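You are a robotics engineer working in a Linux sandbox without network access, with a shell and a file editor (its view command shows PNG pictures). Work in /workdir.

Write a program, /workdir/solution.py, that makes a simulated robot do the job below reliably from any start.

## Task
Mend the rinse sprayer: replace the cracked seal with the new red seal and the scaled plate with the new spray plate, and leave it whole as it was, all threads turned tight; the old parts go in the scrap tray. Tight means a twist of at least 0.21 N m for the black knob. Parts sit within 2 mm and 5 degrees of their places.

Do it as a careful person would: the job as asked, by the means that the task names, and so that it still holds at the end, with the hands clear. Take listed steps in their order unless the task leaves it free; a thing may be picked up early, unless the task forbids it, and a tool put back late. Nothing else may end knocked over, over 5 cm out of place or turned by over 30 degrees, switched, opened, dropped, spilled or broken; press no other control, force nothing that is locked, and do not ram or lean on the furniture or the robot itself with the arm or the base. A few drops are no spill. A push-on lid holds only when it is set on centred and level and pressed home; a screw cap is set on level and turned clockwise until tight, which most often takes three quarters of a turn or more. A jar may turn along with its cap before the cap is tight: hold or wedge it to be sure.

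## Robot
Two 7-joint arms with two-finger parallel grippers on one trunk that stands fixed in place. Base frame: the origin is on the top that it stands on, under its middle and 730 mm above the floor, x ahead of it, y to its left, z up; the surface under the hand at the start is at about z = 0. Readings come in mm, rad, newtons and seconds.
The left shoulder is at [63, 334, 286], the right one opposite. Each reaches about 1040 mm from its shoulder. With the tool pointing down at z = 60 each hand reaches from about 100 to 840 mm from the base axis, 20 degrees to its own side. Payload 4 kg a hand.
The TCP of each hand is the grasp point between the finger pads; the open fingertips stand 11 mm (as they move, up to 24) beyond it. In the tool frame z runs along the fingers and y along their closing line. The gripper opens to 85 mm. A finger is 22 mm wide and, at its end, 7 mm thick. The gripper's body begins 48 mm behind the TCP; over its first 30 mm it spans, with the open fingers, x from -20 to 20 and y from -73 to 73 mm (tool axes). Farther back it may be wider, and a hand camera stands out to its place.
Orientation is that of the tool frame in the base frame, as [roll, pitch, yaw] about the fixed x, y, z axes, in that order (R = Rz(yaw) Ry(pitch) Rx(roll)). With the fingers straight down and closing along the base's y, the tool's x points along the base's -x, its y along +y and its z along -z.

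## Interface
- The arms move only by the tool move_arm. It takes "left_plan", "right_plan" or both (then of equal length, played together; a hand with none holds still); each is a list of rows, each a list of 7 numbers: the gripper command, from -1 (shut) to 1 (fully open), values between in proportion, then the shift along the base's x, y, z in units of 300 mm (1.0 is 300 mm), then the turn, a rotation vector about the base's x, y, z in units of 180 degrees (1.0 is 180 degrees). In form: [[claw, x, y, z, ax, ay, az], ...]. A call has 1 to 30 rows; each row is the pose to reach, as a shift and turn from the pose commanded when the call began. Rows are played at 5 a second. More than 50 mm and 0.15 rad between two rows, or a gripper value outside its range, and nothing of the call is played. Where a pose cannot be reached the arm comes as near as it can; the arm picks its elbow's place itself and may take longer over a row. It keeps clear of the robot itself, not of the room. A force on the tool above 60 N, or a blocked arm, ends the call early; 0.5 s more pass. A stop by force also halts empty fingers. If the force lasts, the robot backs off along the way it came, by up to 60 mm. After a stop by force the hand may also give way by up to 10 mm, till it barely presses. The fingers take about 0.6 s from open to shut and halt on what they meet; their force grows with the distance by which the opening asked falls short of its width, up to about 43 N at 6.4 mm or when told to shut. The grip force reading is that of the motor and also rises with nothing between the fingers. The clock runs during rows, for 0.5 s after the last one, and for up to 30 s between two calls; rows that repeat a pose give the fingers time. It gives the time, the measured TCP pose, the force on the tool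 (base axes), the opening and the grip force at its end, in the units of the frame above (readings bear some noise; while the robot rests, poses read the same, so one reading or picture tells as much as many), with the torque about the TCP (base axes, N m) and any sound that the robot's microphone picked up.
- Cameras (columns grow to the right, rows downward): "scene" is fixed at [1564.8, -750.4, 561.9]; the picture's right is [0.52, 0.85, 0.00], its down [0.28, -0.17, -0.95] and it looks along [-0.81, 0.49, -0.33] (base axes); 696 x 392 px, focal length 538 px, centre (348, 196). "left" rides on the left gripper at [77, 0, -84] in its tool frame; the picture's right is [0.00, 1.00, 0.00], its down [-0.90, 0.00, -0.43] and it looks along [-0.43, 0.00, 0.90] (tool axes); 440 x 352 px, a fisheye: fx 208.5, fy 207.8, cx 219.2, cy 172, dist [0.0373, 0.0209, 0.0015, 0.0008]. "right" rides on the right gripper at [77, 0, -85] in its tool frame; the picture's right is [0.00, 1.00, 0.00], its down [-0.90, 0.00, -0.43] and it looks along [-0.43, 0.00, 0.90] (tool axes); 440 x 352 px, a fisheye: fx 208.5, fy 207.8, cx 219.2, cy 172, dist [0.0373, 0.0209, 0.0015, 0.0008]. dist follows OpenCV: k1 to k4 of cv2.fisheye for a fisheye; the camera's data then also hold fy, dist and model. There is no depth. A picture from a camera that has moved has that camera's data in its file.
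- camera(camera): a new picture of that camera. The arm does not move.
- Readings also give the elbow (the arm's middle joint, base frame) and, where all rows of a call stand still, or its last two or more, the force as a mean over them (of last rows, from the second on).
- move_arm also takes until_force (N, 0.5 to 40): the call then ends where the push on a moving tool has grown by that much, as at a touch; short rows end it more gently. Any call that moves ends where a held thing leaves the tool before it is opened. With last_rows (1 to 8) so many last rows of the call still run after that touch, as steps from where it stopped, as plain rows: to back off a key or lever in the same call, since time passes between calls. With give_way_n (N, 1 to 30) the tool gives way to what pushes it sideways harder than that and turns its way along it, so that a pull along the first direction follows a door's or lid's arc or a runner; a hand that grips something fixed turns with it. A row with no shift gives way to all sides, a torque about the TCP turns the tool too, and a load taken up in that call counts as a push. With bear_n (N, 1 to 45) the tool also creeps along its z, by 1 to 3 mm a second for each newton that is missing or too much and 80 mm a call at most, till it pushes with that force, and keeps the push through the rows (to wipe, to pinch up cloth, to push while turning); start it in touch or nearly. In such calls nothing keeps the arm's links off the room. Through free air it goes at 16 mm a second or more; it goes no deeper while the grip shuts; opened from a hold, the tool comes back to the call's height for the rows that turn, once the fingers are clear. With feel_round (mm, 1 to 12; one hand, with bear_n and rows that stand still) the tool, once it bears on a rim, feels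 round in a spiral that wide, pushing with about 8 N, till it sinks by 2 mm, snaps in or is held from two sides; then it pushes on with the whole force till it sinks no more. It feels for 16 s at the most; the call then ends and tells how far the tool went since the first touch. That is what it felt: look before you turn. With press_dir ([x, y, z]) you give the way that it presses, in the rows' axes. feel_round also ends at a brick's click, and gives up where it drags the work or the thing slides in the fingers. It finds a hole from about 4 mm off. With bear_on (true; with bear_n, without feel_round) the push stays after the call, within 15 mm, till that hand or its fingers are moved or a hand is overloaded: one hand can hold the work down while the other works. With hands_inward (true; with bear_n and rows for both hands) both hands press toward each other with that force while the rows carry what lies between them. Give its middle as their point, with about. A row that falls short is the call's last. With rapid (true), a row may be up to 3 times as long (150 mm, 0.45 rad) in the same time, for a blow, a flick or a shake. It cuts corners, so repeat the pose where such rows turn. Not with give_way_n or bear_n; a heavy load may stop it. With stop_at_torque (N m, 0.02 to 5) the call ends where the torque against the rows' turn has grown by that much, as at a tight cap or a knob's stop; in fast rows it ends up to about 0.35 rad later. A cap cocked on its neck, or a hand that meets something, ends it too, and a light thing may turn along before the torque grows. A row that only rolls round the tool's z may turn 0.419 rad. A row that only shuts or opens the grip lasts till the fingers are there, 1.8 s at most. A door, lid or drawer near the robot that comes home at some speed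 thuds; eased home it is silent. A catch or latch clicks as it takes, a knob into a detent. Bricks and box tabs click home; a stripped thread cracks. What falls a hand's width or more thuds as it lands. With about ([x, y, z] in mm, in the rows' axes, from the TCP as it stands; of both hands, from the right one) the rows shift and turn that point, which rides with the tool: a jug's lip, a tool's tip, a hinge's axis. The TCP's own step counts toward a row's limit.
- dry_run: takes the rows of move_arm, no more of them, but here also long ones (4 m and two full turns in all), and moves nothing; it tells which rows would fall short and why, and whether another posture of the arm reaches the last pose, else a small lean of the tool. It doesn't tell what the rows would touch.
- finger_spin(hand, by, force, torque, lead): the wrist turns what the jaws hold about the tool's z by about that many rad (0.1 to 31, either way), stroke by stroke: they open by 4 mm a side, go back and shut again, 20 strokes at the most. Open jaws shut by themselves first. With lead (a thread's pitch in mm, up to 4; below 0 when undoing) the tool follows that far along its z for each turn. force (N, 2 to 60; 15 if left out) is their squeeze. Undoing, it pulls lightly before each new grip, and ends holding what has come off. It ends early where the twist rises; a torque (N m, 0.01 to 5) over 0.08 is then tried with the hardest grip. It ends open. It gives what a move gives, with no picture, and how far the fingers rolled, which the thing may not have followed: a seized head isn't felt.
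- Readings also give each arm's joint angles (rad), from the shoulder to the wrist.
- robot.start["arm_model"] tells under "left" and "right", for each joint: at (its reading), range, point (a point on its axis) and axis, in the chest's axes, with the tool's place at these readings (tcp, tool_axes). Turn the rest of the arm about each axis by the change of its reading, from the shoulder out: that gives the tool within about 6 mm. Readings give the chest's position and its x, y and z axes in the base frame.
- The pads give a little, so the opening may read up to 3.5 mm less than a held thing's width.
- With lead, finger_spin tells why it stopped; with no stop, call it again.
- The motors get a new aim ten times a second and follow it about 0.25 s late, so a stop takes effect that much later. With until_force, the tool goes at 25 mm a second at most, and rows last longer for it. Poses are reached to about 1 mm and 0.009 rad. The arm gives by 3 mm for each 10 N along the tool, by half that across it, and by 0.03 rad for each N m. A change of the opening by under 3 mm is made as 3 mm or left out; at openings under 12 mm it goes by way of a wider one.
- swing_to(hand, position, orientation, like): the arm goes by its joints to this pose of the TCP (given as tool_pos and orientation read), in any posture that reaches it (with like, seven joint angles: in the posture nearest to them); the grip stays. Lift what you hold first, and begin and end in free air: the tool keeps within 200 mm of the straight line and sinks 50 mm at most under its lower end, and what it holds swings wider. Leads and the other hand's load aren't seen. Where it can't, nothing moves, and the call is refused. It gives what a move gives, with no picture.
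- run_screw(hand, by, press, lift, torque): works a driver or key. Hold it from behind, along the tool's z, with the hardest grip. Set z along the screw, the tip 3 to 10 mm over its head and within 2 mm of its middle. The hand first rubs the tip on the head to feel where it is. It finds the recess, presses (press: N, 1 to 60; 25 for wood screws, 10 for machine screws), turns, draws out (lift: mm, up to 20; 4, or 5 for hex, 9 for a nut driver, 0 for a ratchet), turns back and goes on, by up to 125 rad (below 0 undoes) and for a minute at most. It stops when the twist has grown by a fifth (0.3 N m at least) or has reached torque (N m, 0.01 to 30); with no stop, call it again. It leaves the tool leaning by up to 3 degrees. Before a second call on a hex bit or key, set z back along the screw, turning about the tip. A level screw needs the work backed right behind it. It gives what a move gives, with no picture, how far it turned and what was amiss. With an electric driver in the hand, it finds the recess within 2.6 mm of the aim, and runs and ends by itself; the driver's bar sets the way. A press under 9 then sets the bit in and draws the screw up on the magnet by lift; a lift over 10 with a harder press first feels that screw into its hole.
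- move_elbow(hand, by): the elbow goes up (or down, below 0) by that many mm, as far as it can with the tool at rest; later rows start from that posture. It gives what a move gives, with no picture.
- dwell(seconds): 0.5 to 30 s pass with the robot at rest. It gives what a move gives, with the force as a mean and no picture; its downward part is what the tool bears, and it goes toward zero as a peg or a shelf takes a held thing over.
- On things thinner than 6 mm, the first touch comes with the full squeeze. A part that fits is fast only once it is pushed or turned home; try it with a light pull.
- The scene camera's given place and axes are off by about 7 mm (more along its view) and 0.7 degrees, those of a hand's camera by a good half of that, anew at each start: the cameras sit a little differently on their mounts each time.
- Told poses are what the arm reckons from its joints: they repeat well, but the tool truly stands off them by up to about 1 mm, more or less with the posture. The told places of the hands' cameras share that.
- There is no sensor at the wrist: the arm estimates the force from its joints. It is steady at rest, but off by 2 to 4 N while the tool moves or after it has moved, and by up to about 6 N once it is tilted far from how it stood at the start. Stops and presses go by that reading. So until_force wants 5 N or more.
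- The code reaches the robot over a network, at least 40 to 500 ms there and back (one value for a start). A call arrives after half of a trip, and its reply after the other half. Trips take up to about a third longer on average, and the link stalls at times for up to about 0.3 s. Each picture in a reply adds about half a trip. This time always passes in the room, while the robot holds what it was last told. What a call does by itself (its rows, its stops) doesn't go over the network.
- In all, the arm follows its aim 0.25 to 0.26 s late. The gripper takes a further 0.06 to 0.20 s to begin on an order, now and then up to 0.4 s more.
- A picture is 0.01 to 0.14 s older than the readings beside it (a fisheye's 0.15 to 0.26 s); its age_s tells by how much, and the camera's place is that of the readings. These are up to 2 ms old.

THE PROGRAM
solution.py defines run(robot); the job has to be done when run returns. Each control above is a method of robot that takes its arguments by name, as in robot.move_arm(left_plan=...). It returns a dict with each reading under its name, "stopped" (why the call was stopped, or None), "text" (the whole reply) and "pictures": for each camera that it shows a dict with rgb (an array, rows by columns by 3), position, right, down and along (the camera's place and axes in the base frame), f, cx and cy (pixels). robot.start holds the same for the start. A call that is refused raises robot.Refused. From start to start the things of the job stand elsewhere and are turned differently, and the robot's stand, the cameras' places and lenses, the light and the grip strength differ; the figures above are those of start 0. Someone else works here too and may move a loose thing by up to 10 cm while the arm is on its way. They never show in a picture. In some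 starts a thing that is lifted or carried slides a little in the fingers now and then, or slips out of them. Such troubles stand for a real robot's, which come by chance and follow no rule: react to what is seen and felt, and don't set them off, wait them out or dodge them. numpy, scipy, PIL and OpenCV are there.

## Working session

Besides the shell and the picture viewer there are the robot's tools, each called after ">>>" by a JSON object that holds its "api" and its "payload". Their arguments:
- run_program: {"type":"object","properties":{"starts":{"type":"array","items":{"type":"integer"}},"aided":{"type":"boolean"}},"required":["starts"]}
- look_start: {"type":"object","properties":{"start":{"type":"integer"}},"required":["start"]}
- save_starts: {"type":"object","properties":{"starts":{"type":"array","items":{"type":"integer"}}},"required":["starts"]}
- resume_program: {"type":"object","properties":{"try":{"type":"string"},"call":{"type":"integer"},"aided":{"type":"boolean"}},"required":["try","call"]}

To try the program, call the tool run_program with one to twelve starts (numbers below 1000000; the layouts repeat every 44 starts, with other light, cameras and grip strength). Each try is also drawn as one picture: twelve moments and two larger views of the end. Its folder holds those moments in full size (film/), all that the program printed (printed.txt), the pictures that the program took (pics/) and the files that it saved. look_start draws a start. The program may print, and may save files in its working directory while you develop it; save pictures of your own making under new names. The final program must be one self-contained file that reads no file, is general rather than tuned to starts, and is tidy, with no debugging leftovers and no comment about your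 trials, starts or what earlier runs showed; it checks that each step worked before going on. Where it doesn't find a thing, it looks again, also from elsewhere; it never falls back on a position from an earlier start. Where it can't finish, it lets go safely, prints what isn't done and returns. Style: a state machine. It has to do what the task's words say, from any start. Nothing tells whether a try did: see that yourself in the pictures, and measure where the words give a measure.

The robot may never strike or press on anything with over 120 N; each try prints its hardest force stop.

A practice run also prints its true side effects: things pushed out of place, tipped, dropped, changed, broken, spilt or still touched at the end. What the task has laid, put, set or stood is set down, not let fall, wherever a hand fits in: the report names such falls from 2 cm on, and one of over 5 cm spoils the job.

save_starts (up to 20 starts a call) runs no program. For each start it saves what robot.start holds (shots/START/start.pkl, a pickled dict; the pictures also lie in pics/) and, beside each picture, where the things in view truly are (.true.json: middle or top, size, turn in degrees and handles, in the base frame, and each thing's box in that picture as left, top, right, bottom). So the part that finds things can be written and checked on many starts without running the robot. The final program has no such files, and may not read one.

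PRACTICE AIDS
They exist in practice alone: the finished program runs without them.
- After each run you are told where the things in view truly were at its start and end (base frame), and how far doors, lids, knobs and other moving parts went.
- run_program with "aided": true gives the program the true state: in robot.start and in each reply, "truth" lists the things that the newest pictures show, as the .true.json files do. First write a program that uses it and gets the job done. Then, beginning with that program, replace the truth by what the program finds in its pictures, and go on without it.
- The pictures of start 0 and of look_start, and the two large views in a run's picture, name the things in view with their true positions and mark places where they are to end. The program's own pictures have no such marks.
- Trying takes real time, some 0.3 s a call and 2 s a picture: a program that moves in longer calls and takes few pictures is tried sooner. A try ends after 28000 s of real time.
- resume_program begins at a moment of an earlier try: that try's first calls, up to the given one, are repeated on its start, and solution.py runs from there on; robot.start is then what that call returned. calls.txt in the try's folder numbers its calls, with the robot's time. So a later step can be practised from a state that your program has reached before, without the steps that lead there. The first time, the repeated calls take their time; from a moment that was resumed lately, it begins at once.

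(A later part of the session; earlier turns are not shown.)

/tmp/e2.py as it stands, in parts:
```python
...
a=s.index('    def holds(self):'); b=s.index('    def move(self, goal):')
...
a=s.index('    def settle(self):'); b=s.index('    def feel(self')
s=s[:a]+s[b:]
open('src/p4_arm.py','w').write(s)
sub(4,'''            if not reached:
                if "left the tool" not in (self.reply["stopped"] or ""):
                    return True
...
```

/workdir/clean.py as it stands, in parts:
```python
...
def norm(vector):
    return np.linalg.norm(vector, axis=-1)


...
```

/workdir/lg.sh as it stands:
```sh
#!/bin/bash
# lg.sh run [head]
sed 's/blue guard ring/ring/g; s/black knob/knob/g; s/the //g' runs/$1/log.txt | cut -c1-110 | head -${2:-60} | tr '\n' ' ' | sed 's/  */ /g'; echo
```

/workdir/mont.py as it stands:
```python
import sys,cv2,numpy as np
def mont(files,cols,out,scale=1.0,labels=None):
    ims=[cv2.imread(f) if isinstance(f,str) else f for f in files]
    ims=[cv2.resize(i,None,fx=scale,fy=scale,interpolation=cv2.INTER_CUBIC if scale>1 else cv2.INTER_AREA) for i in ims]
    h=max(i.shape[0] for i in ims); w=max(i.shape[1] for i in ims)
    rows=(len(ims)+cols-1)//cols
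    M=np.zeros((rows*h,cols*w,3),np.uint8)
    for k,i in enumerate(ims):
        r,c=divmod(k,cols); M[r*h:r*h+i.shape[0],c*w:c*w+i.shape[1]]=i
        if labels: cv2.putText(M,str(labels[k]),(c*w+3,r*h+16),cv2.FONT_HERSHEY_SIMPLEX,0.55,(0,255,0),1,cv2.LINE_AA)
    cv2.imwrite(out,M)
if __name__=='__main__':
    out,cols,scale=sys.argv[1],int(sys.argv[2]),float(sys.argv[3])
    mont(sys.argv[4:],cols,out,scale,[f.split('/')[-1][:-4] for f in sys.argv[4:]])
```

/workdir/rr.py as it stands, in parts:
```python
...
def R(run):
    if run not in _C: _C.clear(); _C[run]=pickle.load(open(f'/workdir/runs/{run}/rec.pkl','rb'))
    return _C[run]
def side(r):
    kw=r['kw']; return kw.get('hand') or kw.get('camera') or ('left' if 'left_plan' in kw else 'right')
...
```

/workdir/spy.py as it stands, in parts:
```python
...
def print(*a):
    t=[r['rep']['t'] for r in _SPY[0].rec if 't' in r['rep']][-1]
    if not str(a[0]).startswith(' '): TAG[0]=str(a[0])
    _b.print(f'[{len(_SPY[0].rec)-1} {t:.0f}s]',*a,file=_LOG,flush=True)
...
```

```bash
cd /workdir; ./lg.sh 015_start161; python3 rr.py 015_start161 51 62 "guard ring" | cut -c1-260;  python3 rr.py 015_start136 50 62 "guard ring" | cut -c1-260
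```

```text
[0 0s] survey [6 22s] calibrate [33 70s] unscrew: knob [44 290s] set aside: knob [56 316s] lift off: ring [60 323s] fingers met something above ring [61 324s] lift off: ring [65 332s] fingers met something above ring [66 333s] lift off: ring [70 341s] fingers met something above ring [71 342s] lift off: ring [75 350s] fingers met something above ring [76 351s] lift off: ring [83 365s] set aside: ring [94 384s] lift off: scaled plate [103 404s] scaled plate is not in fingers [105 406s] ABORT too many troubles 
51 move_a l n20 until=6 t310 p[523.6,-28.4,42.8] F[1.6,2.3,-1.2] w27.5 g43.8 row 17 (left hand): the force on the tool changed by as much |ring[428,73,141] y50.0 t0
52 move_a l n2 t311 p[523.6,-28.3,42.7] F[2.1,1.8,-2.1] w44.5 g0.1  |ring[428,73,141] y50.0 t0
53 move_a l n3 t312 p[523.2,-28.3,77.7] F[1.6,0.8,-3.5] w44.5 g0.0  |ring[428,73,141] y50.0 t0
54 move_a l n6 t314 p[524.3,-28,205.2] F[0.9,0.4,-0.7] w44.5 g0.0  |ring[428,73,141] y50.0 t0
55 move_a l n4 t316 p[462.8,18.9,204.7] F[0.2,-0.1,-0.6] w44.5 g0.0  |ring[428,73,141] y50.0 t0
56 camera |ring[428,73,141] y50.0 t0
57 move_a l n6 t318 p[365.2,116.8,205] F[0.4,0.2,-1] w44.5 g0.0  |ring[428,73,141] y50.0 t0
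58 camera |ring[428,73,141] y50.0 t0
59 move_a l n9 t320 p[426.7,97.9,204.8] F[2.3,0.9,-0.2] w17.3 g0.0  |ring[428,73,141] y50.0 t0
60 move_a l n14 until=8 t323 p[427.2,98.4,175.1] F[1.7,3.1,-1.6] w17.3 g0.0 row 13 (left hand): the force on the tool changed by as much |ring[428,73,141] y50.0 t0
61 move_a l n3 t324 p[426.6,97.3,205.2] F[1.5,1,-1.3] w17.3 g0.0  |ring[428,73,141] y50.0 t0
62 move_a l n9 t327 p[364.6,116.3,205.5] F[3.4,1.3,-1.9] w17.3 g0.1  |ring[428,73,141] y50.0 t0
50 move_a r n20 until=6 t326 p[357.2,42,42.4] F[0.6,0.4,-1.3] w28.0 g35.1 row 17 (right hand): the force on the tool changed by as muc |ring[515,58,141] y24.0 t0
51 move_a r n2 t327 p[357.2,42.1,42.4] F[0.7,0.6,-1.7] w44.0 g0.2  |ring[515,58,141] y24.0 t0
52 move_a r n3 t328 p[356.8,41.7,77.8] F[0.3,-1.3,-3.7] w44.0 g0.0  |ring[515,58,141] y24.0 t0
53 move_a r n6 t330 p[357,41.9,205.4] F[-0.1,-1.9,-2.3] w44.0 g0.0  |ring[515,58,141] y24.0 t0
54 move_a r n4 t332 p[309.2,-19.1,205.2] F[2.1,0.4,-1.6] w44.0 g0.1  |ring[515,58,141] y24.0 t0
55 camera |ring[515,58,141] y24.0 t0
56 move_a r n6 t334 p[456.9,6.7,205.2] F[0.2,0.7,-0.6] w44.0 g0.0  |ring[515,58,141] y24.0 t0
57 camera |ring[515,58,141] y24.0 t0
58 move_a r n7 t336 p[492.6,66.3,205.4] F[0.1,-1.6,-2.5] w16.8 g0.1  |ring[515,58,141] y24.0 t0
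59 move_a r n14 until=8 t339 p[491.9,67.1,173.7] F[-2.9,-1,-4] w16.4 g0.1 row 13 (right hand): the force on the tool changed by as muc |ring[515,58,141] y24.0 t0
60 move_a r n3 t340 p[492.8,66.6,206.1] F[3,-0.8,-2.5] w16.8 g0.1  |ring[515,58,141] y24.0 t0
61 move_a r n7 t342 p[457.5,7.1,205.6] F[1.3,-0.7,-1.9] w16.8 g0.1  |ring[515,58,141] y24.0 t0
62 camera |ring[515,58,141] y24.0 t0
```

```bash
cd /workdir; ./lg.sh 015_start132; python3 rr.py 015_start132 127 136 "red seal" | cut -c1-260; python3 - <<'E'
from rr import *
rec=R('015_start132')
for i in (127,128,129,130,131,132):
    r=rec[i]; print(i,{k:v for k,v in r['rep'].items() if k not in('truth','pictures') and not k.startswith('left') and not k.startswith('chest')}, r['kw'].get('right_plan',[0])[-1])
E
```

```text
[0 0s] survey [5 23s] calibrate [17 44s] unscrew: knob [26 274s] set aside: knob [38 297s] lift off: ring [45 310s] set aside: ring [56 329s] lift off: scaled plate [63 344s] scrap: scaled plate [74 368s] lift off: cracked seal [81 385s] scrap: cracked seal [92 407s] fetch: red seal [101 424s] set aside: red seal [113 446s] fetch: red seal [122 459s] fit: red seal [140 503s] right arm falls short of its goal [140 503s] lift off: red seal [146 510s] right arm falls short of its goal [146 510s] lift off: red seal [152 517s] right arm falls short of its goal [152 517s] lift off: red seal [158 524s] right arm falls short of its goal [158 524s] lift off: red seal [164 531s] right arm falls short of its goal [164 531s] ABORT too many troubles 
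127 move_a r n30 until=6 t470 p[656.4,-240.6,147.8] F[-0.3,-0.2,-0.9] w50.4 g25.0  |seal[655,-241,130] y68.0 t0
128 move_a r n11 until=6 t472 p[656.9,-241.1,146.6] F[-0.1,-3.2,-1.6] w50.4 g25.8 row 5 (right hand): the force on the tool changed by as much |seal[655,-241,129] y68.0 t0
129 move_a r n3 bear_=10 feel_=4 t490 p[656.4,-242.8,135.6] F[6.7,-0.7,5] w50.4 g25.9  |seal[655,-243,118] y66.0 t0
130 move_a r n3 until=6 t491 p[656.3,-242.8,135.5] F[5.1,-1.2,9.5] w50.4 g25.4  |seal[655,-243,118] y67.0 t0
131 move_a r n1 t492 p[656.3,-242.7,135.5] F[6.7,-0.9,5.4] w50.4 g25.2  |seal[655,-243,118] y67.0 t0
132 move_a r n8 until=12 t494 p[656.2,-242.7,135.4] F[2.5,-1.7,15.6] w50.4 g25.0  |seal[655,-243,118] y67.0 t0
133 move_a r n1 t495 p[656.2,-242.7,135.4] F[6.5,-0.9,5.2] w50.4 g25.5  |seal[655,-243,118] y67.0 t0
134 move_a r n2 t496 p[656.2,-242.6,135.4] F[-0.6,-2.3,-1.1] w58.4 g0.1  |seal[655,-243,118] y66.0 t0
135 move_a r n4 t498 p[652.6,-245.1,199.5] F[0.9,-2.4,-2.7] w58.4 g0.0  |seal[655,-243,118] y66.0 t0
136 move_a r n3 t499 p[652.5,-245.1,199.1] F[0.9,-2.4,-2.7] w58.4 g0.1  |seal[655,-243,118] y66.0 t0
127 {'stopped': None, 't': 470.5, 'right_tool_pos': [656.4, -240.6, 147.8], 'right_orientation': [-3.14, -0.003, 0.15], 'right_wrist_force': [-0.3, -0.2, -0.9], 'right_wrist_torque': [-0.03, 0.0, 0.17], 'right_grip_width': 50.4, 'right_gripper_force': 25.0, 'right_joint angles': [0.124, 0.827, -0.045, 1.115, 0.033, 1.196, -0.016], 'right_elbow': [368.0, -297.2, 571.0], "right joints allow a turn about the tool's z of": [3.491, -3.491]} [0.03529411764705892, 0.0, 0.0, -0.14878048780487801, 0.0, 0.0, 0.0]
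128 {'stopped': "stopped in row 5 (right hand): the force on the tool changed by as much as was asked; the commanded pose now lies on the row's line, as far along as the tool got", 't': 472.0, 'right_tool_pos': [656.9, -241.1, 146.6], 'right_orientation': [3.14, -0.009, 0.15], 'right_wrist_force': [-0.1, -3.2, -1.6], 'right_wrist_torque': [0.29, 0.03, 0.08], 'right_grip_width': 50.4, 'right_gripper_force': 25.8, 'right_joint angles': [0.126, 0.826, -0.044, 1.124, 0.037, 1.185, -0.019], 'right_elbow': [366.9, -297.1, 572.1], "right joints allow a turn about the tool's z of": [3.491, -3.491], 'stopped in row 5 (right hand)': "the force on the tool changed by as much as was asked; the commanded pose now lies on the row's line, as far along as the tool got"} [0.03529411764705892, 0.0, 0.0, -0.05455284552845531, 0.0, 0.0, 0.0]
129 {'stopped': None, 't': 489.8, 'right_tool_pos': [656.4, -242.8, 135.6], 'right_orientation': [-3.141, -0.014, 0.122], 'right_wrist_force': [6.7, -0.7, 5.0], 'right_mean force': [-0.61, -2.71, 6.46], 'right_wrist_torque': [0.38, 0.12, 0.11], 'right_grip_width': 50.4, 'right_gripper_force': 25.9, 'right_joint angles': [0.126, 0.829, -0.035, 1.15, 0.03, 1.147, -0.04], 'right_elbow': [368.8, -296.1, 570.0], "right joints allow a turn about the tool's z of": [3.491, -3.491], 'the right tool went since the first touch': [-0.2, -1.5, -0.1]} [0.03529411764705892, 0, 0, 0, 0, 0, 0]
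130 {'stopped': None, 't': 490.9, 'right_tool_pos': [656.3, -242.8, 135.5], 'right_orientation': [-3.141, -0.014, 0.122], 'right_wrist_force': [5.1, -1.2, 9.5], 'right_wrist_torque': [0.39, 0.21, 0.13], 'right_grip_width': 50.4, 'right_gripper_force': 25.4, 'right_joint angles': [0.126, 0.831, -0.037, 1.15, 0.03, 1.148, -0.038], 'right_elbow': [368.8, -296.1, 570.0], "right joints allow a turn about the tool's z of": [3.491, -3.491]} [0.03529411764705892, 0.0, 0.0, -0.01396969696969696, -0.00018722687752705685, -2.295647140011826e-05, 2.3185205125259483e-13]
131 {'stopped': None, 't': 491.7, 'right_tool_pos': [656.3, -242.7, 135.5], 'right_orientation': [-3.141, -0.014, 0.122], 'right_wrist_force': [6.7, -0.9, 5.4], 'right_wrist_torque': [0.38, 0.13, 0.12], 'right_grip_width': 50.4, 'right_gripper_force': 25.2, 'right_joint angles': [0.126, 0.831, -0.037, 1.15, 0.03, 1.148, -0.038], 'right_elbow': [368.8, -296.1, 570.0], "right joints allow a turn about the tool's z of": [3.491, -3.491]} [0.03529411764705892, -0.0003333333333334091, 0.0, 0.013636363636363644, 0.0, 0.0, 0.0]
132 {'stopped': None, 't': 493.8, 'right_tool_pos': [656.2, -242.7, 135.4], 'right_orientation': [-3.141, -0.016, 0.122], 'right_wrist_force': [2.5, -1.7, 15.6], 'right_wrist_torque': [0.4, 0.21, 0.13], 'right_grip_width': 50.4, 'right_gripper_force': 25.0, 'right_joint angles': [0.126, 0.829, -0.037, 1.154, 0.03, 1.143, -0.038], 'right_elbow': [367.8, -297.3, 569.9], "right joints allow a turn about the tool's z of": [3.491, -3.665]} [0.03529411764705892, 0.0, 0.0, -0.02666666666666667, 0.0, 0.0, 0.0]
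```

```bash
cd /workdir; python3 rr.py 015_start161 64 104 "guard ring" "scaled" | cut -c1-200; grep -n "def reach_round" -A22 old/v14/p5_job.py; grep -n "RING = " -A3 old/v14/p1_head.py;  grep -n "class Part" -A22 old/v14/p1_head.py; grep -n "def pose_at_seat" -A12 old/v14/p5_job.py; grep -n "def fingertips" -A22 old/v14/p4_arm.py
```

```text
64 move_a l n9 t329 p[426,96,205.2] F[0.7,-0.1,-0.4] w17.3 g0.0  |ring[428,73,141] y50.0 t0 |plat[428,73,129] y50.0 t0
65 move_a l n14 until=8 t332 p[426.3,97,178.5] F[-0.2,0.2,-1.2] w17.3 g0.0 row 12 (left hand): the force on the tool changed by as much |ring[428,73,141] y50.0 t0 |plat[428,73,129] y50.0 t0
66 move_a l n3 t333 p[426.4,96.5,205.1] F[1.1,-0.1,-1.8] w17.3 g0.0  |ring[428,73,141] y50.0 t0 |plat[428,73,129] y50.0 t0
67 move_a l n9 t336 p[365.3,116.4,205] F[0.5,0.7,-0.8] w17.3 g0.0  |ring[428,73,141] y50.0 t0 |plat[428,73,129] y50.0 t0
68 camera |ring[428,73,141] y50.0 t0 |plat[428,73,129] y50.0 t0
69 move_a l n9 t338 p[426.9,97.3,204.7] F[1.7,1.5,-1.8] w17.3 g0.1  |ring[428,73,141] y50.0 t0 |plat[428,73,129] y50.0 t0
70 move_a l n14 until=8 t341 p[427.8,98.2,175.4] F[1.5,3.5,-0.9] w17.3 g0.0 row 12 (left hand): the force on the tool changed by as much |ring[428,73,141] y50.0 t0 |plat[428,73,129] y50.0 t0
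71 move_a l n3 t342 p[427.3,97,205.5] F[1,1.1,-1.7] w17.3 g0.0  |ring[428,73,141] y50.0 t0 |plat[428,73,129] y50.0 t0
72 move_a l n9 t345 p[364.5,116.4,205.8] F[1.1,0.6,-1] w17.3 g0.1  |ring[428,73,141] y50.0 t0 |plat[428,73,129] y50.0 t0
73 camera |ring[428,73,141] y50.0 t0 |plat[428,73,129] y50.0 t0
74 move_a l n9 t347 p[425.5,96.1,204.7] F[1.2,-0.1,-0.5] w17.3 g0.0  |ring[428,73,141] y50.0 t0 |plat[428,73,129] y50.0 t0
75 move_a l n14 until=8 t350 p[425.5,95.9,179.4] F[1.3,0.1,1.2] w17.3 g0.0 row 12 (left hand): the force on the tool changed by as much |ring[428,73,141] y50.0 t0 |plat[428,73,129] y50.0 t0
76 move_a l n3 t351 p[425.7,96,204.7] F[0.2,0.1,-1.6] w17.3 g0.0  |ring[428,73,141] y50.0 t0 |plat[428,73,129] y50.0 t0
77 move_a l n9 t354 p[365.9,117.3,204.9] F[1.2,0.2,-1.2] w17.3 g0.0  |ring[428,73,141] y50.0 t0 |plat[428,73,129] y50.0 t0
78 camera |ring[428,73,141] y50.0 t0 |plat[428,73,129] y50.0 t0
79 move_a l n9 t356 p[426.9,98,204.7] F[0.5,0.4,-1.7] w17.3 g0.1  |ring[428,73,141] y50.0 t0 |plat[428,73,129] y50.0 t0
80 move_a l n14 until=8 t360 p[426.6,98.8,164.3] F[0.6,4.5,0.6] w17.3 g0.1  |ring[428,73,141] y50.0 t0 |plat[428,73,129] y50.0 t0
81 camera |ring[428,73,141] y50.0 t0 |plat[428,73,129] y50.0 t0
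82 move_a l n2 t361 p[426.5,97.9,164] F[1.1,1.9,-0.8] w8.0 g43.5  |ring[428,73,141] y50.0 t0 |plat[428,73,129] y50.0 t0
83 move_a l n17 until=14 t365 p[426.9,97.6,205] F[0.9,0.1,-1.4] w8.0 g43.6  |ring[428,72,182] y50.0 t0 |plat[428,73,129] y50.0 t0
84 move_a l n12 t368 p[548.8,255.5,234.4] F[1.6,0,-1.3] w8.0 g44.0  |ring[545,231,212] y37.0 t0 |plat[428,73,129] y50.0 t0
85 camera |ring[545,231,212] y37.0 t0 |plat[428,73,129] y50.0 t0
86 move_a l n6 t370 p[628.4,268,204.1] F[0.8,0.3,-0.8] w8.0 g43.8  |ring[624,243,181] y37.0 t0 |plat[428,73,129] y50.0 t0
87 move_a l n8 t372 p[628.3,268.1,72.1] F[0.9,0.2,0.2] w8.0 g43.5  |ring[624,243,49] y37.0 t0 |plat[428,73,129] y50.0 t0
88 move_a l n7 until=6 t374 p[628.7,268.1,53.2] F[1,2.1,-0.2] w8.0 g44.1  |ring[625,243,30] y37.0 t0 |plat[428,73,129] y50.0 t0
89 move_a l n20 until=6 t378 p[628.6,267.9,36.9] F[0.2,1.1,0.2] w8.0 g44.0 row 18 (left hand): the force on the tool changed by as much |ring[625,243,14] y37.0 t0 |plat[428,73,129] y50.0 t0
90 move_a l n2 t379 p[628.6,267.7,36.9] F[0.5,1.1,-0.2] w16.6 g0.0  |ring[625,243,14] y37.0 t0 |plat[428,73,129] y50.0 t0
91 move_a l n3 t381 p[628.6,267.5,71.5] F[0.9,0.7,-1.7] w16.6 g0.1  |ring[625,243,14] y37.0 t0 |plat[428,73,129] y50.0 t0
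92 move_a l n6 t382 p[628.7,268.2,204.9] F[1.6,-0.1,-1.1] w16.6 g0.0  |ring[625,243,14] y37.0 t0 |plat[428,73,129] y50.0 t0
93 move_a l n4 t384 p[548.6,255,205.1] F[1.8,0.4,-0.2] w16.6 g0.1  |ring[625,243,14] y37.0 t0 |plat[428,73,129] y50.0 t0
94 camera |ring[625,243,14] y37.0 t0 |plat[428,73,129] y50.0 t0
95 move_a l n6 t386 p[548.7,255.5,340.6] F[1,-0.1,0.1] w16.6 g0.1  |ring[625,243,14] y37.0 t0 |plat[428,73,129] y50.0 t0
96 move_a l n12 t389 p[300.4,430.6,399.8] F[2.3,-0.2,-1.2] w16.6 g0.1  |ring[625,243,14] y37.0 t0 |plat[428,73,129] y50.0 t0
97 move_a r n18 t393 p[376.1,15,204.5] F[-0.6,-0.6,-0.6] w85.1 g0.0  |ring[625,243,14] y37.0 t0 |plat[428,73,129] y50.0 t0
98 camera |ring[625,243,14] y37.0 t0 |plat[428,73,129] y50.0 t0
99 move_a r n4 t394 p[427.3,74.2,204.7] F[-0.2,-2.7,0] w64.0 g0.0  |ring[625,243,14] y37.0 t0 |plat[428,73,129] y50.0 t0
100 move_a r n20 until=8 t399 p[427.9,73.9,146.2] F[-0.4,-1.2,-0.1] w64.0 g0.1  |ring[625,243,14] y37.0 t0 |plat[428,73,129] y50.0 t0
101 camera |ring[625,243,14] y37.0 t0 |plat[428,73,129] y50.0 t0
102 move_a r n2 t401 p[428.1,73.8,146.7] F[1.3,-2.5,3.4] w50.9 g43.2  |ring[625,243,14] y37.0 t0 |plat[428,73,129] y50.0 t0
103 move_a r n24 until=14 t404 p[427.3,74.6,177.7] F[-0.7,-0.6,-0.2] w22.7 g3.3 row 13 (right hand): the held thing left the tool; the comma |ring[625,243,14] y37.0 t0 |plat[428,74,129] y47.0 t0
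104 move_a r n2 t404 p[427.1,74.6,177.9] F[-0.5,-0.1,0] w58.9 g0.1  |ring[625,243,14] y37.0 t0 |plat[427,74,129] y47.0 t0
167:    def reach_round(self, part, pose):
168-        """Lowers the open fingers round a part on the stud."""
169-        arm, bench = self.arm, self.bench
170-        arm.opening = part.opening
171-        arm.go_over(pose)
172-        if arm.feel(pose, force=8, pace=3):
173-            raise Trouble(f"the fingers met something above the {part.name}")
174-        view = arm.look()
175-        foot = fit_box(view, -view.yellow, bench.foot, FOOT_TOP, 6, 9)
176-        if foot.support < 0.25 or norm(foot.centre - bench.foot.centre) > 4:
177-            raise Trouble("the sprayer has been moved")
178-
179-    def close_on(self, part):
180-        self.arm.grip(part.squeeze)
181-        if not part.width[0] <= self.arm.read("grip_width") <= part.width[1]:
182-            raise Trouble(f"the fingers did not close on the {part.name}")
183-
184-    def lift(self, part):
185-        """Draws the gripped part off the stud."""
186-        arm = self.arm
187-        arm.part, self.held_level_at = part, 0.0
188-        self.on_stud.discard(part)
189-        if arm.feel(arm.aim.raised(SAFE - arm.aim.place[2]), force=14, pace=2.5):
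115:RING = Part("blue guard ring", 29.3, 12, 135, (24.5, 28),
116-            lambda c: c.light < 0.95 and c.red + c.yellow < -0.19,
117-            tips=5.5, opening=17, squeeze=0, width=(5, 12), aside=24.6)
118-OLD_PLATE = Part("scaled plate", 26, 12, 123, (19, 24),
92:class Part:
93-    """A round part, and how the fingers take it."""
94-    name: str
95-    radius: float
96-    height: float
97-    seat: float       # height of its underside on the sprayer
98-    face: tuple       # radii between which its colour shows from above
99-    looks: Callable   # whether a Colour can be its own
100-    tips: float       # height of the fingertips over its underside
101-    opening: float    # of the fingers as they come and go
102-    squeeze: float    # the opening asked to hold it
103-    width: tuple      # range of the opening read while it is held
104-    aside: float = 0  # of its middle from the TCP, along the closing line
105-
106-    @property
107-    def release(self):
108-        """The opening that lets it go."""
109-        return min(self.opening, 58)
110-
111-
112-KNOB = Part("black knob", 13.3, 25, 140, (0.5, 3),
113-            lambda c: c.light < 0.7 and abs(c.red) < 0.08 and -0.17 < c.yellow < 0.15,
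114-            tips=10.5, opening=44, squeeze=0, width=(24, 31))
159:    def pose_at_seat(self, part, spokes=0.0):
160-        """The pose that has a part on its seat; the ring is held between two spokes."""
161-        foot = self.bench.foot
162-        heading = self.arm.azimuth(foot.centre)
163-        if part is RING:
164-            heading += wrap(foot.yaw + spokes + QUARTER / 2 - heading, QUARTER)
165-        return holding_pose(part, self.bench.seat(part), heading).raised(self.knob_gap * (part is KNOB))
166-
167-    def reach_round(self, part, pose):
168-        """Lowers the open fingers round a part on the stud."""
169-        arm, bench = self.arm, self.bench
170-        arm.opening = part.opening
171-        arm.go_over(pose)
41:def fingertips(opening):
42-    """How far the fingertips stand beyond the TCP."""
43-    return np.interp(opening, [0, 28, 50, 58, 85], [24, 23.5, 21, 19.3, 10.8])
44-
45-
46-def holding_pose(part, centre, heading, lean=0.0, level_at=None):
47-    """The pose that has a part rest at centre. The part is level in the fingers at the lean level_at."""
48-    level_at = lean if level_at is None else level_at
49-    cos, sin = np.cos(level_at), np.sin(level_at)
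50-    ahead, up = 11 * sin, part.tips + 11 * np.abs(sin)
51-    in_hand = np.stack([-ahead * cos - up * sin, np.full_like(cos, part.aside),
52-                        up * cos - ahead * sin + fingertips(part.width[0])], -1)
53-    pose = Pose(centre + part.radius * np.abs(np.sin(lean - level_at))[..., None] * UP, heading, lean)
54-    return replace(pose, place=pose.place - np.einsum("...i,...ij->...j", in_hand, pose.axes))
55-
56-
57-def hand_spheres(part, opening):
58-    """Middles (tool frame) and radii of spheres that cover the hand as it takes or leaves a part."""
59-    half, tip = opening / 2, fingertips(part.width[0])
60-    pair = [(7, half + 3.5, tip - 4, 4), (-7, half + 3.5, tip - 4, 4), (7, half + 4, tip - 16, 4.5),
61-            (-7, half + 4, tip - 16, 4.5), (0, half + 7, -15, 13), (0, min(half + 25, 56), -38, 16), (0, 53, -65, 23)]
62-    spheres = pair + [(x, -y, z, radius) for x, y, z, radius in pair]
63-    spheres += [(0, 0, -65, 23), (40, 0, -95, 25), (*CAMERA, 28)] + [(0, 0, z, 48) for z in (-120, -165, -210)]
```

```bash
cd /workdir; cat > t_rr.py <<'E'
from rr import *
import glob
for f in sorted(glob.glob('runs/01[1-9]*/rec.pkl')):
    run=f.split('/')[1]; rec=R(run); o=[]
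    for i,r in enumerate(rec):
        if r['name']=='move_arm' and r['kw'].get('until_force')==8:
            h=side(r); rep=r['rep']
            if not 15<rep[h+'_grip_width']<19 or rep[h+'_tool_pos'][2]<150: continue
            T={t['name']:t for t in rep.get('truth') or [] if 'centre' in t}
            if 'rinse sprayer' not in T: continue
            c=np.array(T['rinse sprayer']['centre'][:2]); p0=np.array(rec[i-1]['rep'][h+'_tool_pos']); p=np.array(rep[h+'_tool_pos'])
            u=(p[:2]-c)/np.linalg.norm(p[:2]-c); F=np.array(rep[h+'_wrist_force'])
            o.append(f"{h[0]} d{np.linalg.norm(p0[:2]-c):.1f}>{np.linalg.norm(p[:2]-c):.1f} z{p[2]:.0f} w{rep[h+'_grip_width']} Fr{F[:2]@u:.1f} Fz{F[2]}{' STOP' if rep['stopped'] else ''}")
    print(run[1:3],run[9:],' | '.join(o))
E
python3 t_rr.py | cut -c1-260
```

```text
11 45 
11 48 
11 49 
11 50 
11 52 
11 54 
11 56 
11 58 
11 64 
11 69 
11 73 
11 77 
12 45 
12 49 
12 69 
12 77 
13 45 l d25.7>26.2 z165 w17.2 Fr1.6 Fz3.1
13 47 r d25.3>25.9 z165 w16.3 Fr3.5 Fz3.8
13 48 r d24.6>25.8 z165 w16.4 Fr-0.3 Fz0.5 | r d24.8>25.8 z164 w16.8 Fr1.5 Fz1.5 | r d24.3>25.6 z165 w16.8 Fr1.1 Fz-0.8
13 77 r d23.9>25.4 z165 w16.3 Fr2.8 Fz3.6 | r d24.1>25.6 z166 w16.3 Fr2.7 Fz2.4 | r d24.7>25.5 z165 w16.8 Fr1.4 Fz3.6
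14 103 r d25.5>26.1 z164 w17.3 Fr1.5 Fz2.4
14 106 r d22.5>24.8 z166 w16.4 Fr4.3 Fz3.6 | r d23.4>25.4 z165 w16.8 Fr4.7 Fz3.7 | r d23.2>22.6 z180 w17.2 Fr1.4 Fz1.5 STOP | r d22.8>25.2 z166 w16.8 Fr4.1 Fz2.7 | r d25.0>26.3 z165 w16.8 Fr3.9 Fz3.2 | r d24.1>25.7 z165 w16.8 Fr4.8 Fz3.9
14 88 r d24.5>25.2 z165 w16.4 Fr1.9 Fz1.0
14 89 l d24.9>25.3 z164 w17.2 Fr1.8 Fz3.2
14 90 l d24.4>26.0 z165 w16.8 Fr3.4 Fz1.6
14 91 r d24.7>25.5 z165 w16.4 Fr5.1 Fz0.5
14 92 r d23.7>24.8 z164 w16.4 Fr4.8 Fz2.7
14 93 r d25.4>26.1 z164 w16.7 Fr3.3 Fz2.0
14 94 l d24.5>26.0 z165 w16.9 Fr2.5 Fz1.2
14 95 r d23.5>24.8 z165 w17.1 Fr1.9 Fz2.3
14 96 r d25.6>25.4 z165 w17.3 Fr3.0 Fz2.0
14 98 l d25.2>26.3 z165 w17.1 Fr2.0 Fz2.5
15 132 r d24.0>25.6 z165 w16.8 Fr1.3 Fz1.6
15 133 l d27.0>27.0 z165 w17.2 Fr1.3 Fz0.4 | l d26.9>27.2 z165 w17.2 Fr0.1 Fz-1.2
15 135 r d24.6>26.0 z165 w16.3 Fr3.1 Fz3.8
15 136 r d23.9>24.8 z174 w16.4 Fr2.3 Fz-4.0 STOP | r d23.2>25.1 z166 w16.4 Fr2.4 Fz1.4
15 138 l d24.4>25.9 z165 w17.3 Fr1.6 Fz3.1
15 142 l d24.8>25.8 z165 w17.2 Fr2.8 Fz2.6
15 145 l d24.2>25.3 z164 w16.1 Fr4.4 Fz2.7
15 147 r d23.9>26.0 z165 w17.2 Fr1.6 Fz2.7
15 150 r d23.8>24.7 z164 w16.3 Fr2.0 Fz3.0
15 161 l d24.9>25.4 z175 w17.3 Fr3.0 Fz-1.6 STOP | l d23.1>24.1 z178 w17.3 Fr0.2 Fz-1.2 STOP | l d24.3>25.2 z175 w17.3 Fr3.5 Fz-0.9 STOP | l d23.2>23.0 z179 w17.3 Fr-0.0 Fz1.2 STOP | l d25.0>25.8 z164 w17.3 Fr4.5 Fz0.6
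15 165 r d24.9>25.7 z164 w16.8 Fr-0.9 Fz-0.4
15 171 r d25.2>26.0 z165 w16.9 Fr2.5 Fz2.9
```

```bash
cd /workdir; ./lg.sh 015_start133; python3 rr.py 015_start133 158 191 "guard ring" | cut -c1-200; python3 - <<'E'
from rr import *
from scipy.spatial.transform import Rotation
import glob
A=[]
for f in sorted(glob.glob('runs/01[3-5]*/rec.pkl')):
    run=f.split('/')[1]; rec=R(run); a=[]
    for r in rec:
        rep=r['rep']
        if r['name']!='move_arm': continue
        h=side(r); T={t['name']:t for t in rep.get('truth') or [] if 'centre' in t}
        t=T.get('blue guard ring')
        if t and 5<rep[h+'_grip_width']<12 and rep[h+'_gripper_force']>5 and 195<rep[h+'_tool_pos'][2]<240:
            d=Rotation.from_euler('xyz',rep[h+'_orientation']).inv().apply(np.array(t['centre'])-rep[h+'_tool_pos'])
            if np.linalg.norm(d)<40: a.append(d)
    if a: A.append(np.mean(a,0))
A=np.array(A); print(len(A),A.mean(0).round(2),A.std(0).round(2))
E
```

```text
[0 0s] survey [5 24s] calibrate [17 46s] unscrew: knob [26 276s] knob is not in fingers [27 278s] search: knob [29 279s] unscrew: knob [36 298s] set aside: knob [48 323s] lift off: ring [55 337s] set aside: ring [66 357s] lift off: scaled plate [73 373s] scrap: scaled plate [86 396s] lift off: cracked seal [93 415s] scrap: cracked seal [105 436s] fetch: red seal [111 447s] red seal is not between fingers [113 451s] fetch: red seal [124 468s] fit: red seal [135 490s] fetch: spray plate [144 505s] fit: spray plate [155 526s] fetch: ring [164 541s] fit: ring [173 557s] fetch: knob [182 573s] fit: knob [187 583s] tighten: knob [191 788s] inspect [194 793s] knob or ring is out of place [194 793s] unscrew: knob [204 1032s] set aside: knob [216 1057s] lift off: ring [223 1070s] fit: ring [232 1086s] fetch: knob [241 1102s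] fit: knob [246 1111s] tighten: knob [250 1318s] inspect [253 1321s] knob or ring is out of place [253 1321s] ABORT too many troubles 
158 move_a l n4 t530 p[676.9,176.9,204.3] F[-0.6,-1.4,-1.1] w16.8 g0.0  |ring[665,153,14] y-162.0 t0
159 move_a l n6 t532 p[676.6,177.3,72.6] F[-0.6,-1.5,-2.2] w16.8 g0.1  |ring[665,153,14] y-162.0 t0
160 move_a l n14 until=7 t536 p[676.7,177.2,37] F[-0.9,-1,-1.9] w16.8 g0.0  |ring[665,153,14] y-162.0 t0
161 camera |ring[665,153,14] y-162.0 t0
162 move_a l n2 t538 p[676.5,177.4,37] F[-0.2,-0.6,-1.8] w7.9 g38.8  |ring[665,154,14] y-162.0 t1
163 move_a l n3 t539 p[676.6,177.1,72.1] F[-1.1,-0.7,-0.9] w7.9 g39.3  |ring[665,153,50] y-162.0 t1
164 move_a l n8 t541 p[677,177.2,204.5] F[-0.6,-0.6,-1.7] w7.9 g38.7  |ring[666,154,182] y-162.0 t1
165 move_a l n9 t544 p[553.6,277.7,204.4] F[0.1,-1.4,-1.2] w7.9 g38.7  |ring[551,252,182] y-142.0 t1
166 camera |ring[551,252,182] y-142.0 t1
167 move_a l n6 t546 p[635.9,292.8,204.7] F[-0.4,-1.3,-2.5] w7.9 g38.5  |ring[630,267,182] y-149.0 t1
168 move_a l n3 t547 p[635.6,292.8,198] F[-0.5,-2.1,-2.5] w7.9 g38.9  |ring[630,268,175] y-149.0 t1
169 move_a l n26 until=6 t553 p[635.8,293.1,164] F[-1.3,-0.8,-0.5] w7.9 g38.8 row 26 (left hand): the force on the tool changed by as much |ring[630,268,141] y-149.0 t1
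170 move_a l n2 t554 p[635.8,293.5,164] F[-1.2,-0.6,-1.1] w16.8 g0.0  |ring[630,268,141] y-149.0 t0
171 move_a l n3 t556 p[636.1,292.3,205.4] F[0.3,-1.1,-1.8] w16.8 g0.0  |ring[630,268,141] y-149.0 t0
172 move_a l n4 t557 p[554.3,276.5,205.1] F[0.2,-2.3,-0.7] w16.8 g0.1  |ring[630,268,141] y-149.0 t0
173 camera |ring[630,268,141] y-149.0 t0
174 move_a l n8 t560 p[373.8,283.8,204.3] F[-0.8,-0.8,-1] w16.8 g0.0  |ring[630,268,141] y-149.0 t0
175 camera |ring[630,268,141] y-149.0 t0
176 move_a l n4 t562 p[449.9,272.9,204.3] F[-0.4,-0.5,-0.6] w43.9 g0.0  |ring[630,268,141] y-149.0 t0
177 move_a l n6 t564 p[449.8,273,76.7] F[-0.2,-0.1,-1.5] w43.9 g0.1  |ring[630,268,141] y-149.0 t0
178 move_a l n14 until=7 t567 p[449.6,272.7,41.4] F[-0.7,-0.3,-1.1] w43.9 g0.1  |ring[630,268,141] y-149.0 t0
179 camera |ring[630,268,141] y-149.0 t0
180 move_a l n2 t569 p[449.8,272.6,41.6] F[-0.8,-0.2,-1] w27.1 g39.0  |ring[630,268,141] y-149.0 t0
181 move_a l n3 t570 p[449.1,272.6,76.8] F[-0.9,-1.7,-0.6] w27.1 g38.7  |ring[630,268,141] y-149.0 t0
182 move_a l n8 t573 p[449.8,273.2,205.2] F[-0.6,-0.6,-1.4] w27.1 g38.8  |ring[630,268,141] y-149.0 t0
183 move_a l n7 t575 p[554.2,277,205.2] F[-0.7,0.2,-0.7] w27.1 g38.5  |ring[630,268,141] y-149.0 t0
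184 camera |ring[630,268,141] y-149.0 t0
185 move_a l n5 t577 p[630.4,268.2,205] F[-0.2,-0.7,-1.6] w27.1 g38.7  |ring[630,268,141] y-149.0 t0
186 move_a l n3 t578 p[630.9,268.7,203] F[-1.3,-0.5,-0.9] w27.1 g38.9  |ring[630,268,141] y-149.0 t0
187 move_a l n18 until=6 t583 p[630.3,268.5,180.7] F[-0.7,-0.9,-0.8] w27.1 g39.1 row 18 (left hand): the force on the tool changed by as much |ring[630,268,141] y-149.0 t0
188 finger l n0 by=20 torqu=0.35 t648 p[629.8,268.7,174.9] F[-0.2,0.2,-1.5] w41.2 g0.1  rolled 15.708/6 |ring[630,268,141] y-149.0 t0
189 finger l n0 by=20 torqu=0.35 t709 p[630.1,268.9,170.7] F[-0.8,0,-0.6] w41.2 g0.0  rolled 12.566/5 |ring[630,268,141] y-148.0 t0
190 finger l n0 by=20 torqu=0.35 t776 p[630,268.5,171] F[-1.3,-1.1,-0.8] w41.2 g0.0 the twist at the wrist rose to the torque asked for rolled 9.826/6 |ring[629,267,141] y-136.0 t0
191 finger l n0 by=20 torqu=0.35 t788 p[630.1,268.5,171] F[-0.2,-0.9,-1.6] w41.2 g0.0 the twist at the wrist rose to the torque asked for rolled 0.035/2 |ring[629,267,141] y-136.0 t0
28 [-0.08 25.05 23.15] [0.41 0.32 0.49]
```

```bash
cd /workdir; cat > t_ti.py <<'E'
from rr import *
import glob
for f in sorted(glob.glob('runs/*/rec.pkl')):
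    run=f.split('/')[1]
    if run<sys.argv[1]: continue
    rec=R(run); o=[]; last=-9; yaw=None
    for i,r in enumerate(rec):
        rep=r['rep']; T={t['name']:t for t in rep.get('truth') or [] if 'centre' in t}
        y=T.get('blue guard ring',{}).get('yaw')
        if r['name']=='finger_spin' and r['kw']['by']*int(sys.argv[2])>0:
            h=side(r)
            if i-last>3:
                p=[q['rep'] for q in rec[:i] if h+'_tool_pos' in q['rep']][-1]; o.append(f"|| z{p[h+'_tool_pos'][2]} y{yaw} foot{T.get('rinse sprayer',{}).get('yaw')}")
            last=i
            o.append(f"{rep['fingers rolled']:.1f}:z{rep[h+'_tool_pos'][2]} {'' if y is None or yaw is None else '%+.0f'%((y-yaw+180)%360-180)}")
        if y is not None: yaw=y
    if o: print(run[1:3],run[9:],*o)
E
python3 t_ti.py 014 1 | cut -c1-230; python3 t_ti.py 015 -1 | cut -c1-230; python3 - <<'E'
from rr import *
rec=R('015_start133')
for i in (188,190,191): print(rec[i]['rep']['text'][:900].replace('\n',' | '));print()
E
```

```text
14 103 || z180.8 y-45.0 foot-42.0 16.1:z178.6 +0 12.6:z177.0 +0 9.6:z174.6 -1 0.0:z174.5 +0
14 106 || z180.9 y70.0 foot69.0 15.9:z178.5 +0 12.6:z178.0 +0 9.7:z176.5 -1 0.0:z176.5 +0 || z181.7 y70.0 foot69.0 15.9:z179.4 +0 12.6:z178.0 +0 9.7:z177.0 -1 0.0:z177.1 +0 || z181.6 y68.0 foot69.0 15.9:z179.8 +0 12.6:z179.0 +0 9.
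14 89 || z181.3 y-149.0 foot-148.0 15.7:z179.6 +0 12.6:z177.7 +0 9.8:z176.5 -1 0.0:z176.5 +0
14 90 || z181.4 y104.0 foot103.0 16.2:z178.7 +0 12.6:z176.6 +0 9.6:z175.1 -1 0.0:z175.2 +0
14 91 || z179.5 y26.0 foot27.0 16.1:z176.5 +0 12.4:z174.9 +0 9.7:z173.6 +0 0.0:z173.7 +0
14 92 || z181.0 y24.0 foot23.0 15.5:z179.0 +0 12.7:z178.2 +0 10.1:z176.5 -1 0.0:z176.5 +0
14 93 || z181.3 y93.0 foot94.0 16.1:z180.5 +0 12.6:z180.3 +0 9.7:z180.6 +0 0.0:z180.6 +0
14 94 || z181.3 y128.0 foot129.0 15.9:z178.6 +0 12.6:z176.7 +0 9.7:z175.1 -1 0.0:z175.3 +1
14 95 || z181.6 y62.0 foot62.0 16.2:z180.0 +0 12.6:z178.9 +0 9.7:z177.1 +0 0.0:z177.0 +0
14 96 || z181.7 y129.0 foot130.0 16.1:z179.2 +0 12.4:z177.4 +0 9.7:z175.9 -1 0.0:z176.0 +0
14 98 || z181.1 y-153.0 foot-153.0 16.1:z178.4 +0 12.6:z176.7 +0 9.7:z175.7 -1 0.0:z175.7 +0
15 133 || z180.7 y-149.0 foot-148.0 15.7:z174.9 +0 12.6:z170.7 +1 9.8:z171.0 +12 0.0:z171.0 +0 || z181.5 y-149.0 foot-148.0 15.7:z174.6 +0 12.6:z170.4 -1 10.2:z171.7 +7 0.0:z171.6 +0
15 135 || z181.6 y25.0 foot27.0 15.5:z180.3 +1 12.6:z176.8 +0 10.1:z175.4 -1 0.0:z175.5 +0
15 136 || z180.6 y22.0 foot23.0 15.7:z178.2 +0 12.6:z176.1 +0 9.7:z175.0 -1 0.0:z175.0 +1
15 138 || z181.2 y127.0 foot129.0 15.9:z177.8 +0 12.6:z175.8 +0 9.7:z174.0 +0 0.0:z173.9 +0
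15 145 || z180.2 y155.0 foot156.0 15.9:z177.2 +0 12.6:z175.4 +0 9.6:z173.8 -1 0.0:z173.9 +1
15 147 || z181.3 y-43.0 foot-42.0 16.1:z178.0 +0 12.6:z175.7 +0 9.6:z174.2 -1 0.0:z174.2 +0
15 150 || z180.6 y68.0 foot69.0 15.9:z179.6 +0 12.6:z177.6 +0 10.1:z176.6 -2 0.0:z176.6 +0
15 165 || z180.8 y6.0 foot6.0 15.7:z177.4 +0 12.6:z174.6 +0 10.2:z172.3 -1 0.0:z172.4 +0
15 171 || z181.5 y39.0 foot41.0 16.1:z178.9 +0 12.6:z177.5 +0 9.7:z175.7 -1 0.0:z175.7 +0
15 132 || z173.7 y-11.0 foot-11.0 -15.7:z178.4 +0 -12.6:z181.0 +0 -12.6:z189.4 +0
15 133 || z174.1 y-148.0 foot-148.0 -15.7:z182.8 +0 -12.6:z188.8 +0 -9.4:z198.0 +0 || z181.9 y-148.0 foot-148.0 -3.1:z188.3 +0 || z173.6 y-136.0 foot-148.0 -12.6:z180.6 +1 -12.6:z186.6 +0 -12.6:z193.2 +0 -3.1:z199.6 +0
15 135 || z173.9 y27.0 foot27.0 -12.7:z177.8 +0 -12.4:z181.5 +0 -12.6:z184.5 +0 -3.1:z190.0 +0
15 136 || z173.9 y23.0 foot23.0 -12.7:z177.2 +1 -12.4:z179.4 +0 -12.6:z182.0 +0 -3.1:z187.2 +0
15 138 || z174.1 y129.0 foot129.0 -15.9:z177.6 +0 -12.6:z181.1 +0 -9.4:z188.2 +0
15 142 || z174.0 y-153.0 foot-153.0 -12.9:z176.1 +0 -12.6:z179.3 +0 -12.6:z187.1 +0
15 145 || z174.0 y156.0 foot156.0 -12.7:z177.9 +1 -12.6:z180.5 +0 -12.6:z188.6 +0
15 147 || z174.1 y-42.0 foot-42.0 -12.9:z177.8 +0 -12.6:z181.1 +0 -12.6:z189.6 +0
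15 150 || z174.3 y69.0 foot69.0 -12.7:z177.5 +1 -12.6:z180.6 +0 -12.6:z188.5 +0
15 161 || z173.9 y50.0 foot50.0 -13.1:z177.6 +0 -12.6:z181.2 +0 -12.6:z188.8 +0
15 165 || z174.6 y6.0 foot6.0 -15.9:z178.3 +1 -12.4:z182.5 +0 -12.6:z191.5 +0
15 171 || z174.3 y41.0 foot41.0 -12.9:z177.9 +0 -12.6:z180.9 +0 -12.6:z188.4 +0
t: 648.1 | left_tool_pos: [629.8, 268.7, 174.9] | left_orientation: [3.133, -0.016, 3.046] | left_wrist_force: [-0.2, 0.2, -1.5] | left_mean force: [-0.14, -0.07, -1.79] | left_wrist_torque: [-0.07, 0.04, -0.2] | left_grip_width: 41.2 | left_gripper_force: 0.1 | left_joint angles: [-0.222, 0.853, -0.719, 1.175, 0.543, 1.316, 2.777] | left_elbow: [365.0, 406.0, 565.9] | right_tool_pos: [299.7, -429.9, 399.8] | right_orientation: [-3.14, -0.002, -0.391] | right_wrist_force: [0.8, 1.1, 2.1] | right_mean force: [0.68, 1.22, 2.04] | right_wrist_torque: [-0.07, 0.14, 0.11] | right_grip_width: 85.1 | right_gripper_force: 0.0 | right_joint angles: [-0.3, -0.134, 0.084, 1.684, 0.01, 1.59, -0.007] | right_elbow: [5.0, -319.0, 703.1] | chest position: [0.1, -0.0, 285.8] | chest axes: [[1.0, 0.0, 0.0], [0.0, 1.0, 0.0], [0.0, 0.0, 1.0]] | fingers rolled: 15.708 | strokes: 6

t: 775.9 | left_tool_pos: [630.0, 268.5, 171.0] | left_orientation: [-3.131, 0.011, -1.091] | left_wrist_force: [-1.3, -1.1, -0.8] | left_mean force: [-1.2, -1.1, -0.79] | left_wrist_torque: [0.17, -0.11, -0.21] | left_grip_width: 41.2 | left_gripper_force: 0.0 | left_joint angles: [0.007, 0.745, -0.208, 1.22, 0.168, 1.19, 0.869] | left_elbow: [344.0, 334.0, 596.2] | right_tool_pos: [299.7, -429.9, 399.8] | right_orientation: [-3.14, -0.002, -0.391] | right_wrist_force: [0.7, 1.1, 2.3] | right_mean force: [0.76, 1.08, 2.18] | right_wrist_torque: [-0.07, 0.13, 0.09] | right_grip_width: 85.1 | right_gripper_force: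 0.0 | right_joint angles: [-0.298, -0.134, 0.084, 1.684, 0.01, 1.59, -0.007] | right_elbow: [5.0, -319.0, 703.1] | chest position: [0.1, -0.0, 285.8] | chest axes: [[1.0, 0.0, 0.0], [0.0, 1.0, 0.0], [0.0, 0.0, 1.0]] | fingers rolled: 9.826 | strokes: 6 | stopped: the twist at the wrist rose to the torque asked for

t: 788.1 | left_tool_pos: [630.1, 268.5, 171.0] | left_orientation: [-3.135, 0.009, -1.161] | left_wrist_force: [-0.2, -0.9, -1.6] | left_mean force: [-0.3, -0.81, -1.48] | left_wrist_torque: [0.19, 0.06, -0.17] | left_grip_width: 41.2 | left_gripper_force: 0.0 | left_joint angles: [-0.005, 0.749, -0.227, 1.216, 0.176, 1.194, 0.932] | left_elbow: [345.0, 337.0, 594.9] | right_tool_pos: [299.7, -429.9, 399.8] | right_orientation: [-3.14, -0.002, -0.391] | right_wrist_force: [0.7, 1.0, 2.3] | right_mean force: [0.68, 1.15, 2.16] | right_wrist_torque: [-0.03, 0.13, 0.09] | right_grip_width: 85.1 | right_gripper_force: 0.1 | right_joint angles: [-0.298, -0.134, 0.084, 1.684, 0.01, 1.59, -0.007] | right_elbow: [5.0, -319.0, 703.1] | chest position: [0.1, -0.0, 285.8] | chest axes: [[1.0, 0.0, 0.0], [0.0, 1.0, 0.0], [0.0, 0.0, 1.0]] | fingers rolled: 0.035 | strokes: 2 | stopped: the twist at the wrist rose to the torque asked for
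```

```bash
cd /workdir; ./lg.sh 015_start142; python3 rr.py 015_start142 62 76 "scaled" | cut -c1-200; python3 rr.py pics 3 015_start142:69,72,74,76
```

```text
[0 0s] survey [6 24s] calibrate [18 44s] unscrew: knob [27 263s] set aside: knob [39 288s] lift off: ring [46 300s] set aside: ring [57 320s] lift off: scaled plate [64 335s] scrap: scaled plate [65 338s] scaled plate is not in fingers [66 339s] search: scaled plate [70 345s] examine: scaled plate [76 352s] fetch: scaled plate [76 352s] hand has no room or reach for scaled plate [76 352s] examine: scaled plate [82 358s] fetch: scaled plate [82 358s] hand has no room or reach for scaled plate [82 358s] examine: scaled plate [88 363s] fetch: scaled plate [88 363s] hand has no room or reach for scaled plate [88 363s] examine: scaled plate [94 369s] fetch: scaled plate [94 369s] hand has no room or reach for scaled plate [94 369s] ABORT too many troubles 
62 camera |plat[570,240,129] y-153.0 t0
63 move_a l n2 t330 p[569.9,240,146.1] F[-0.6,0.8,0.5] w51.5 g40.7  |plat[570,240,129] y-153.0 t0
64 move_a l n24 until=14 t335 p[569.9,240.1,205.5] F[0.1,0.9,-1.2] w51.5 g40.3  |plat[570,240,189] y-153.0 t0
65 move_a l n15 t338 p[802.3,212.8,203.8] F[-1.3,1.2,0] w0.0 g26.6 row 12 (left hand): the held thing left the tool; the comman HEARD thud |plat[790,224,28] y86.0 t143
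66 move_a l n2 t339 p[802.3,212.1,203.9] F[-1,0.3,0.6] w58.5 g0.1  |plat[790,224,28] y86.0 t143
67 move_a l n12 t342 p[494.1,253.5,204.9] F[0.4,0.5,0.3] w58.5 g0.0  |plat[790,224,28] y86.0 t143
68 camera |plat[790,224,28] y86.0 t143
69 move_a l n9 t345 p[710.5,227.5,249.9] F[1.2,0.9,0] w58.5 g0.1  |plat[790,224,28] y86.0 t143
70 camera |plat[790,224,28] y86.0 t143
71 move_a l n17 t349 p[620.4,300.7,205.4] F[-0.2,-0.2,0.1] w58.5 g0.1  |plat[790,224,28] y86.0 t143
72 camera |plat[790,224,28] y86.0 t143
73 move_a l n5 t350 p[720.9,304.3,204.7] F[-0.3,0,0.1] w58.5 g0.1  |plat[790,224,28] y86.0 t143
74 camera |plat[790,224,28] y86.0 t143
75 move_a l n6 t352 p[729.1,250,205.4] F[1.7,1.1,0.2] w58.5 g0.1  |plat[790,224,28] y86.0 t143
76 camera |plat[790,224,28] y86.0 t143
```

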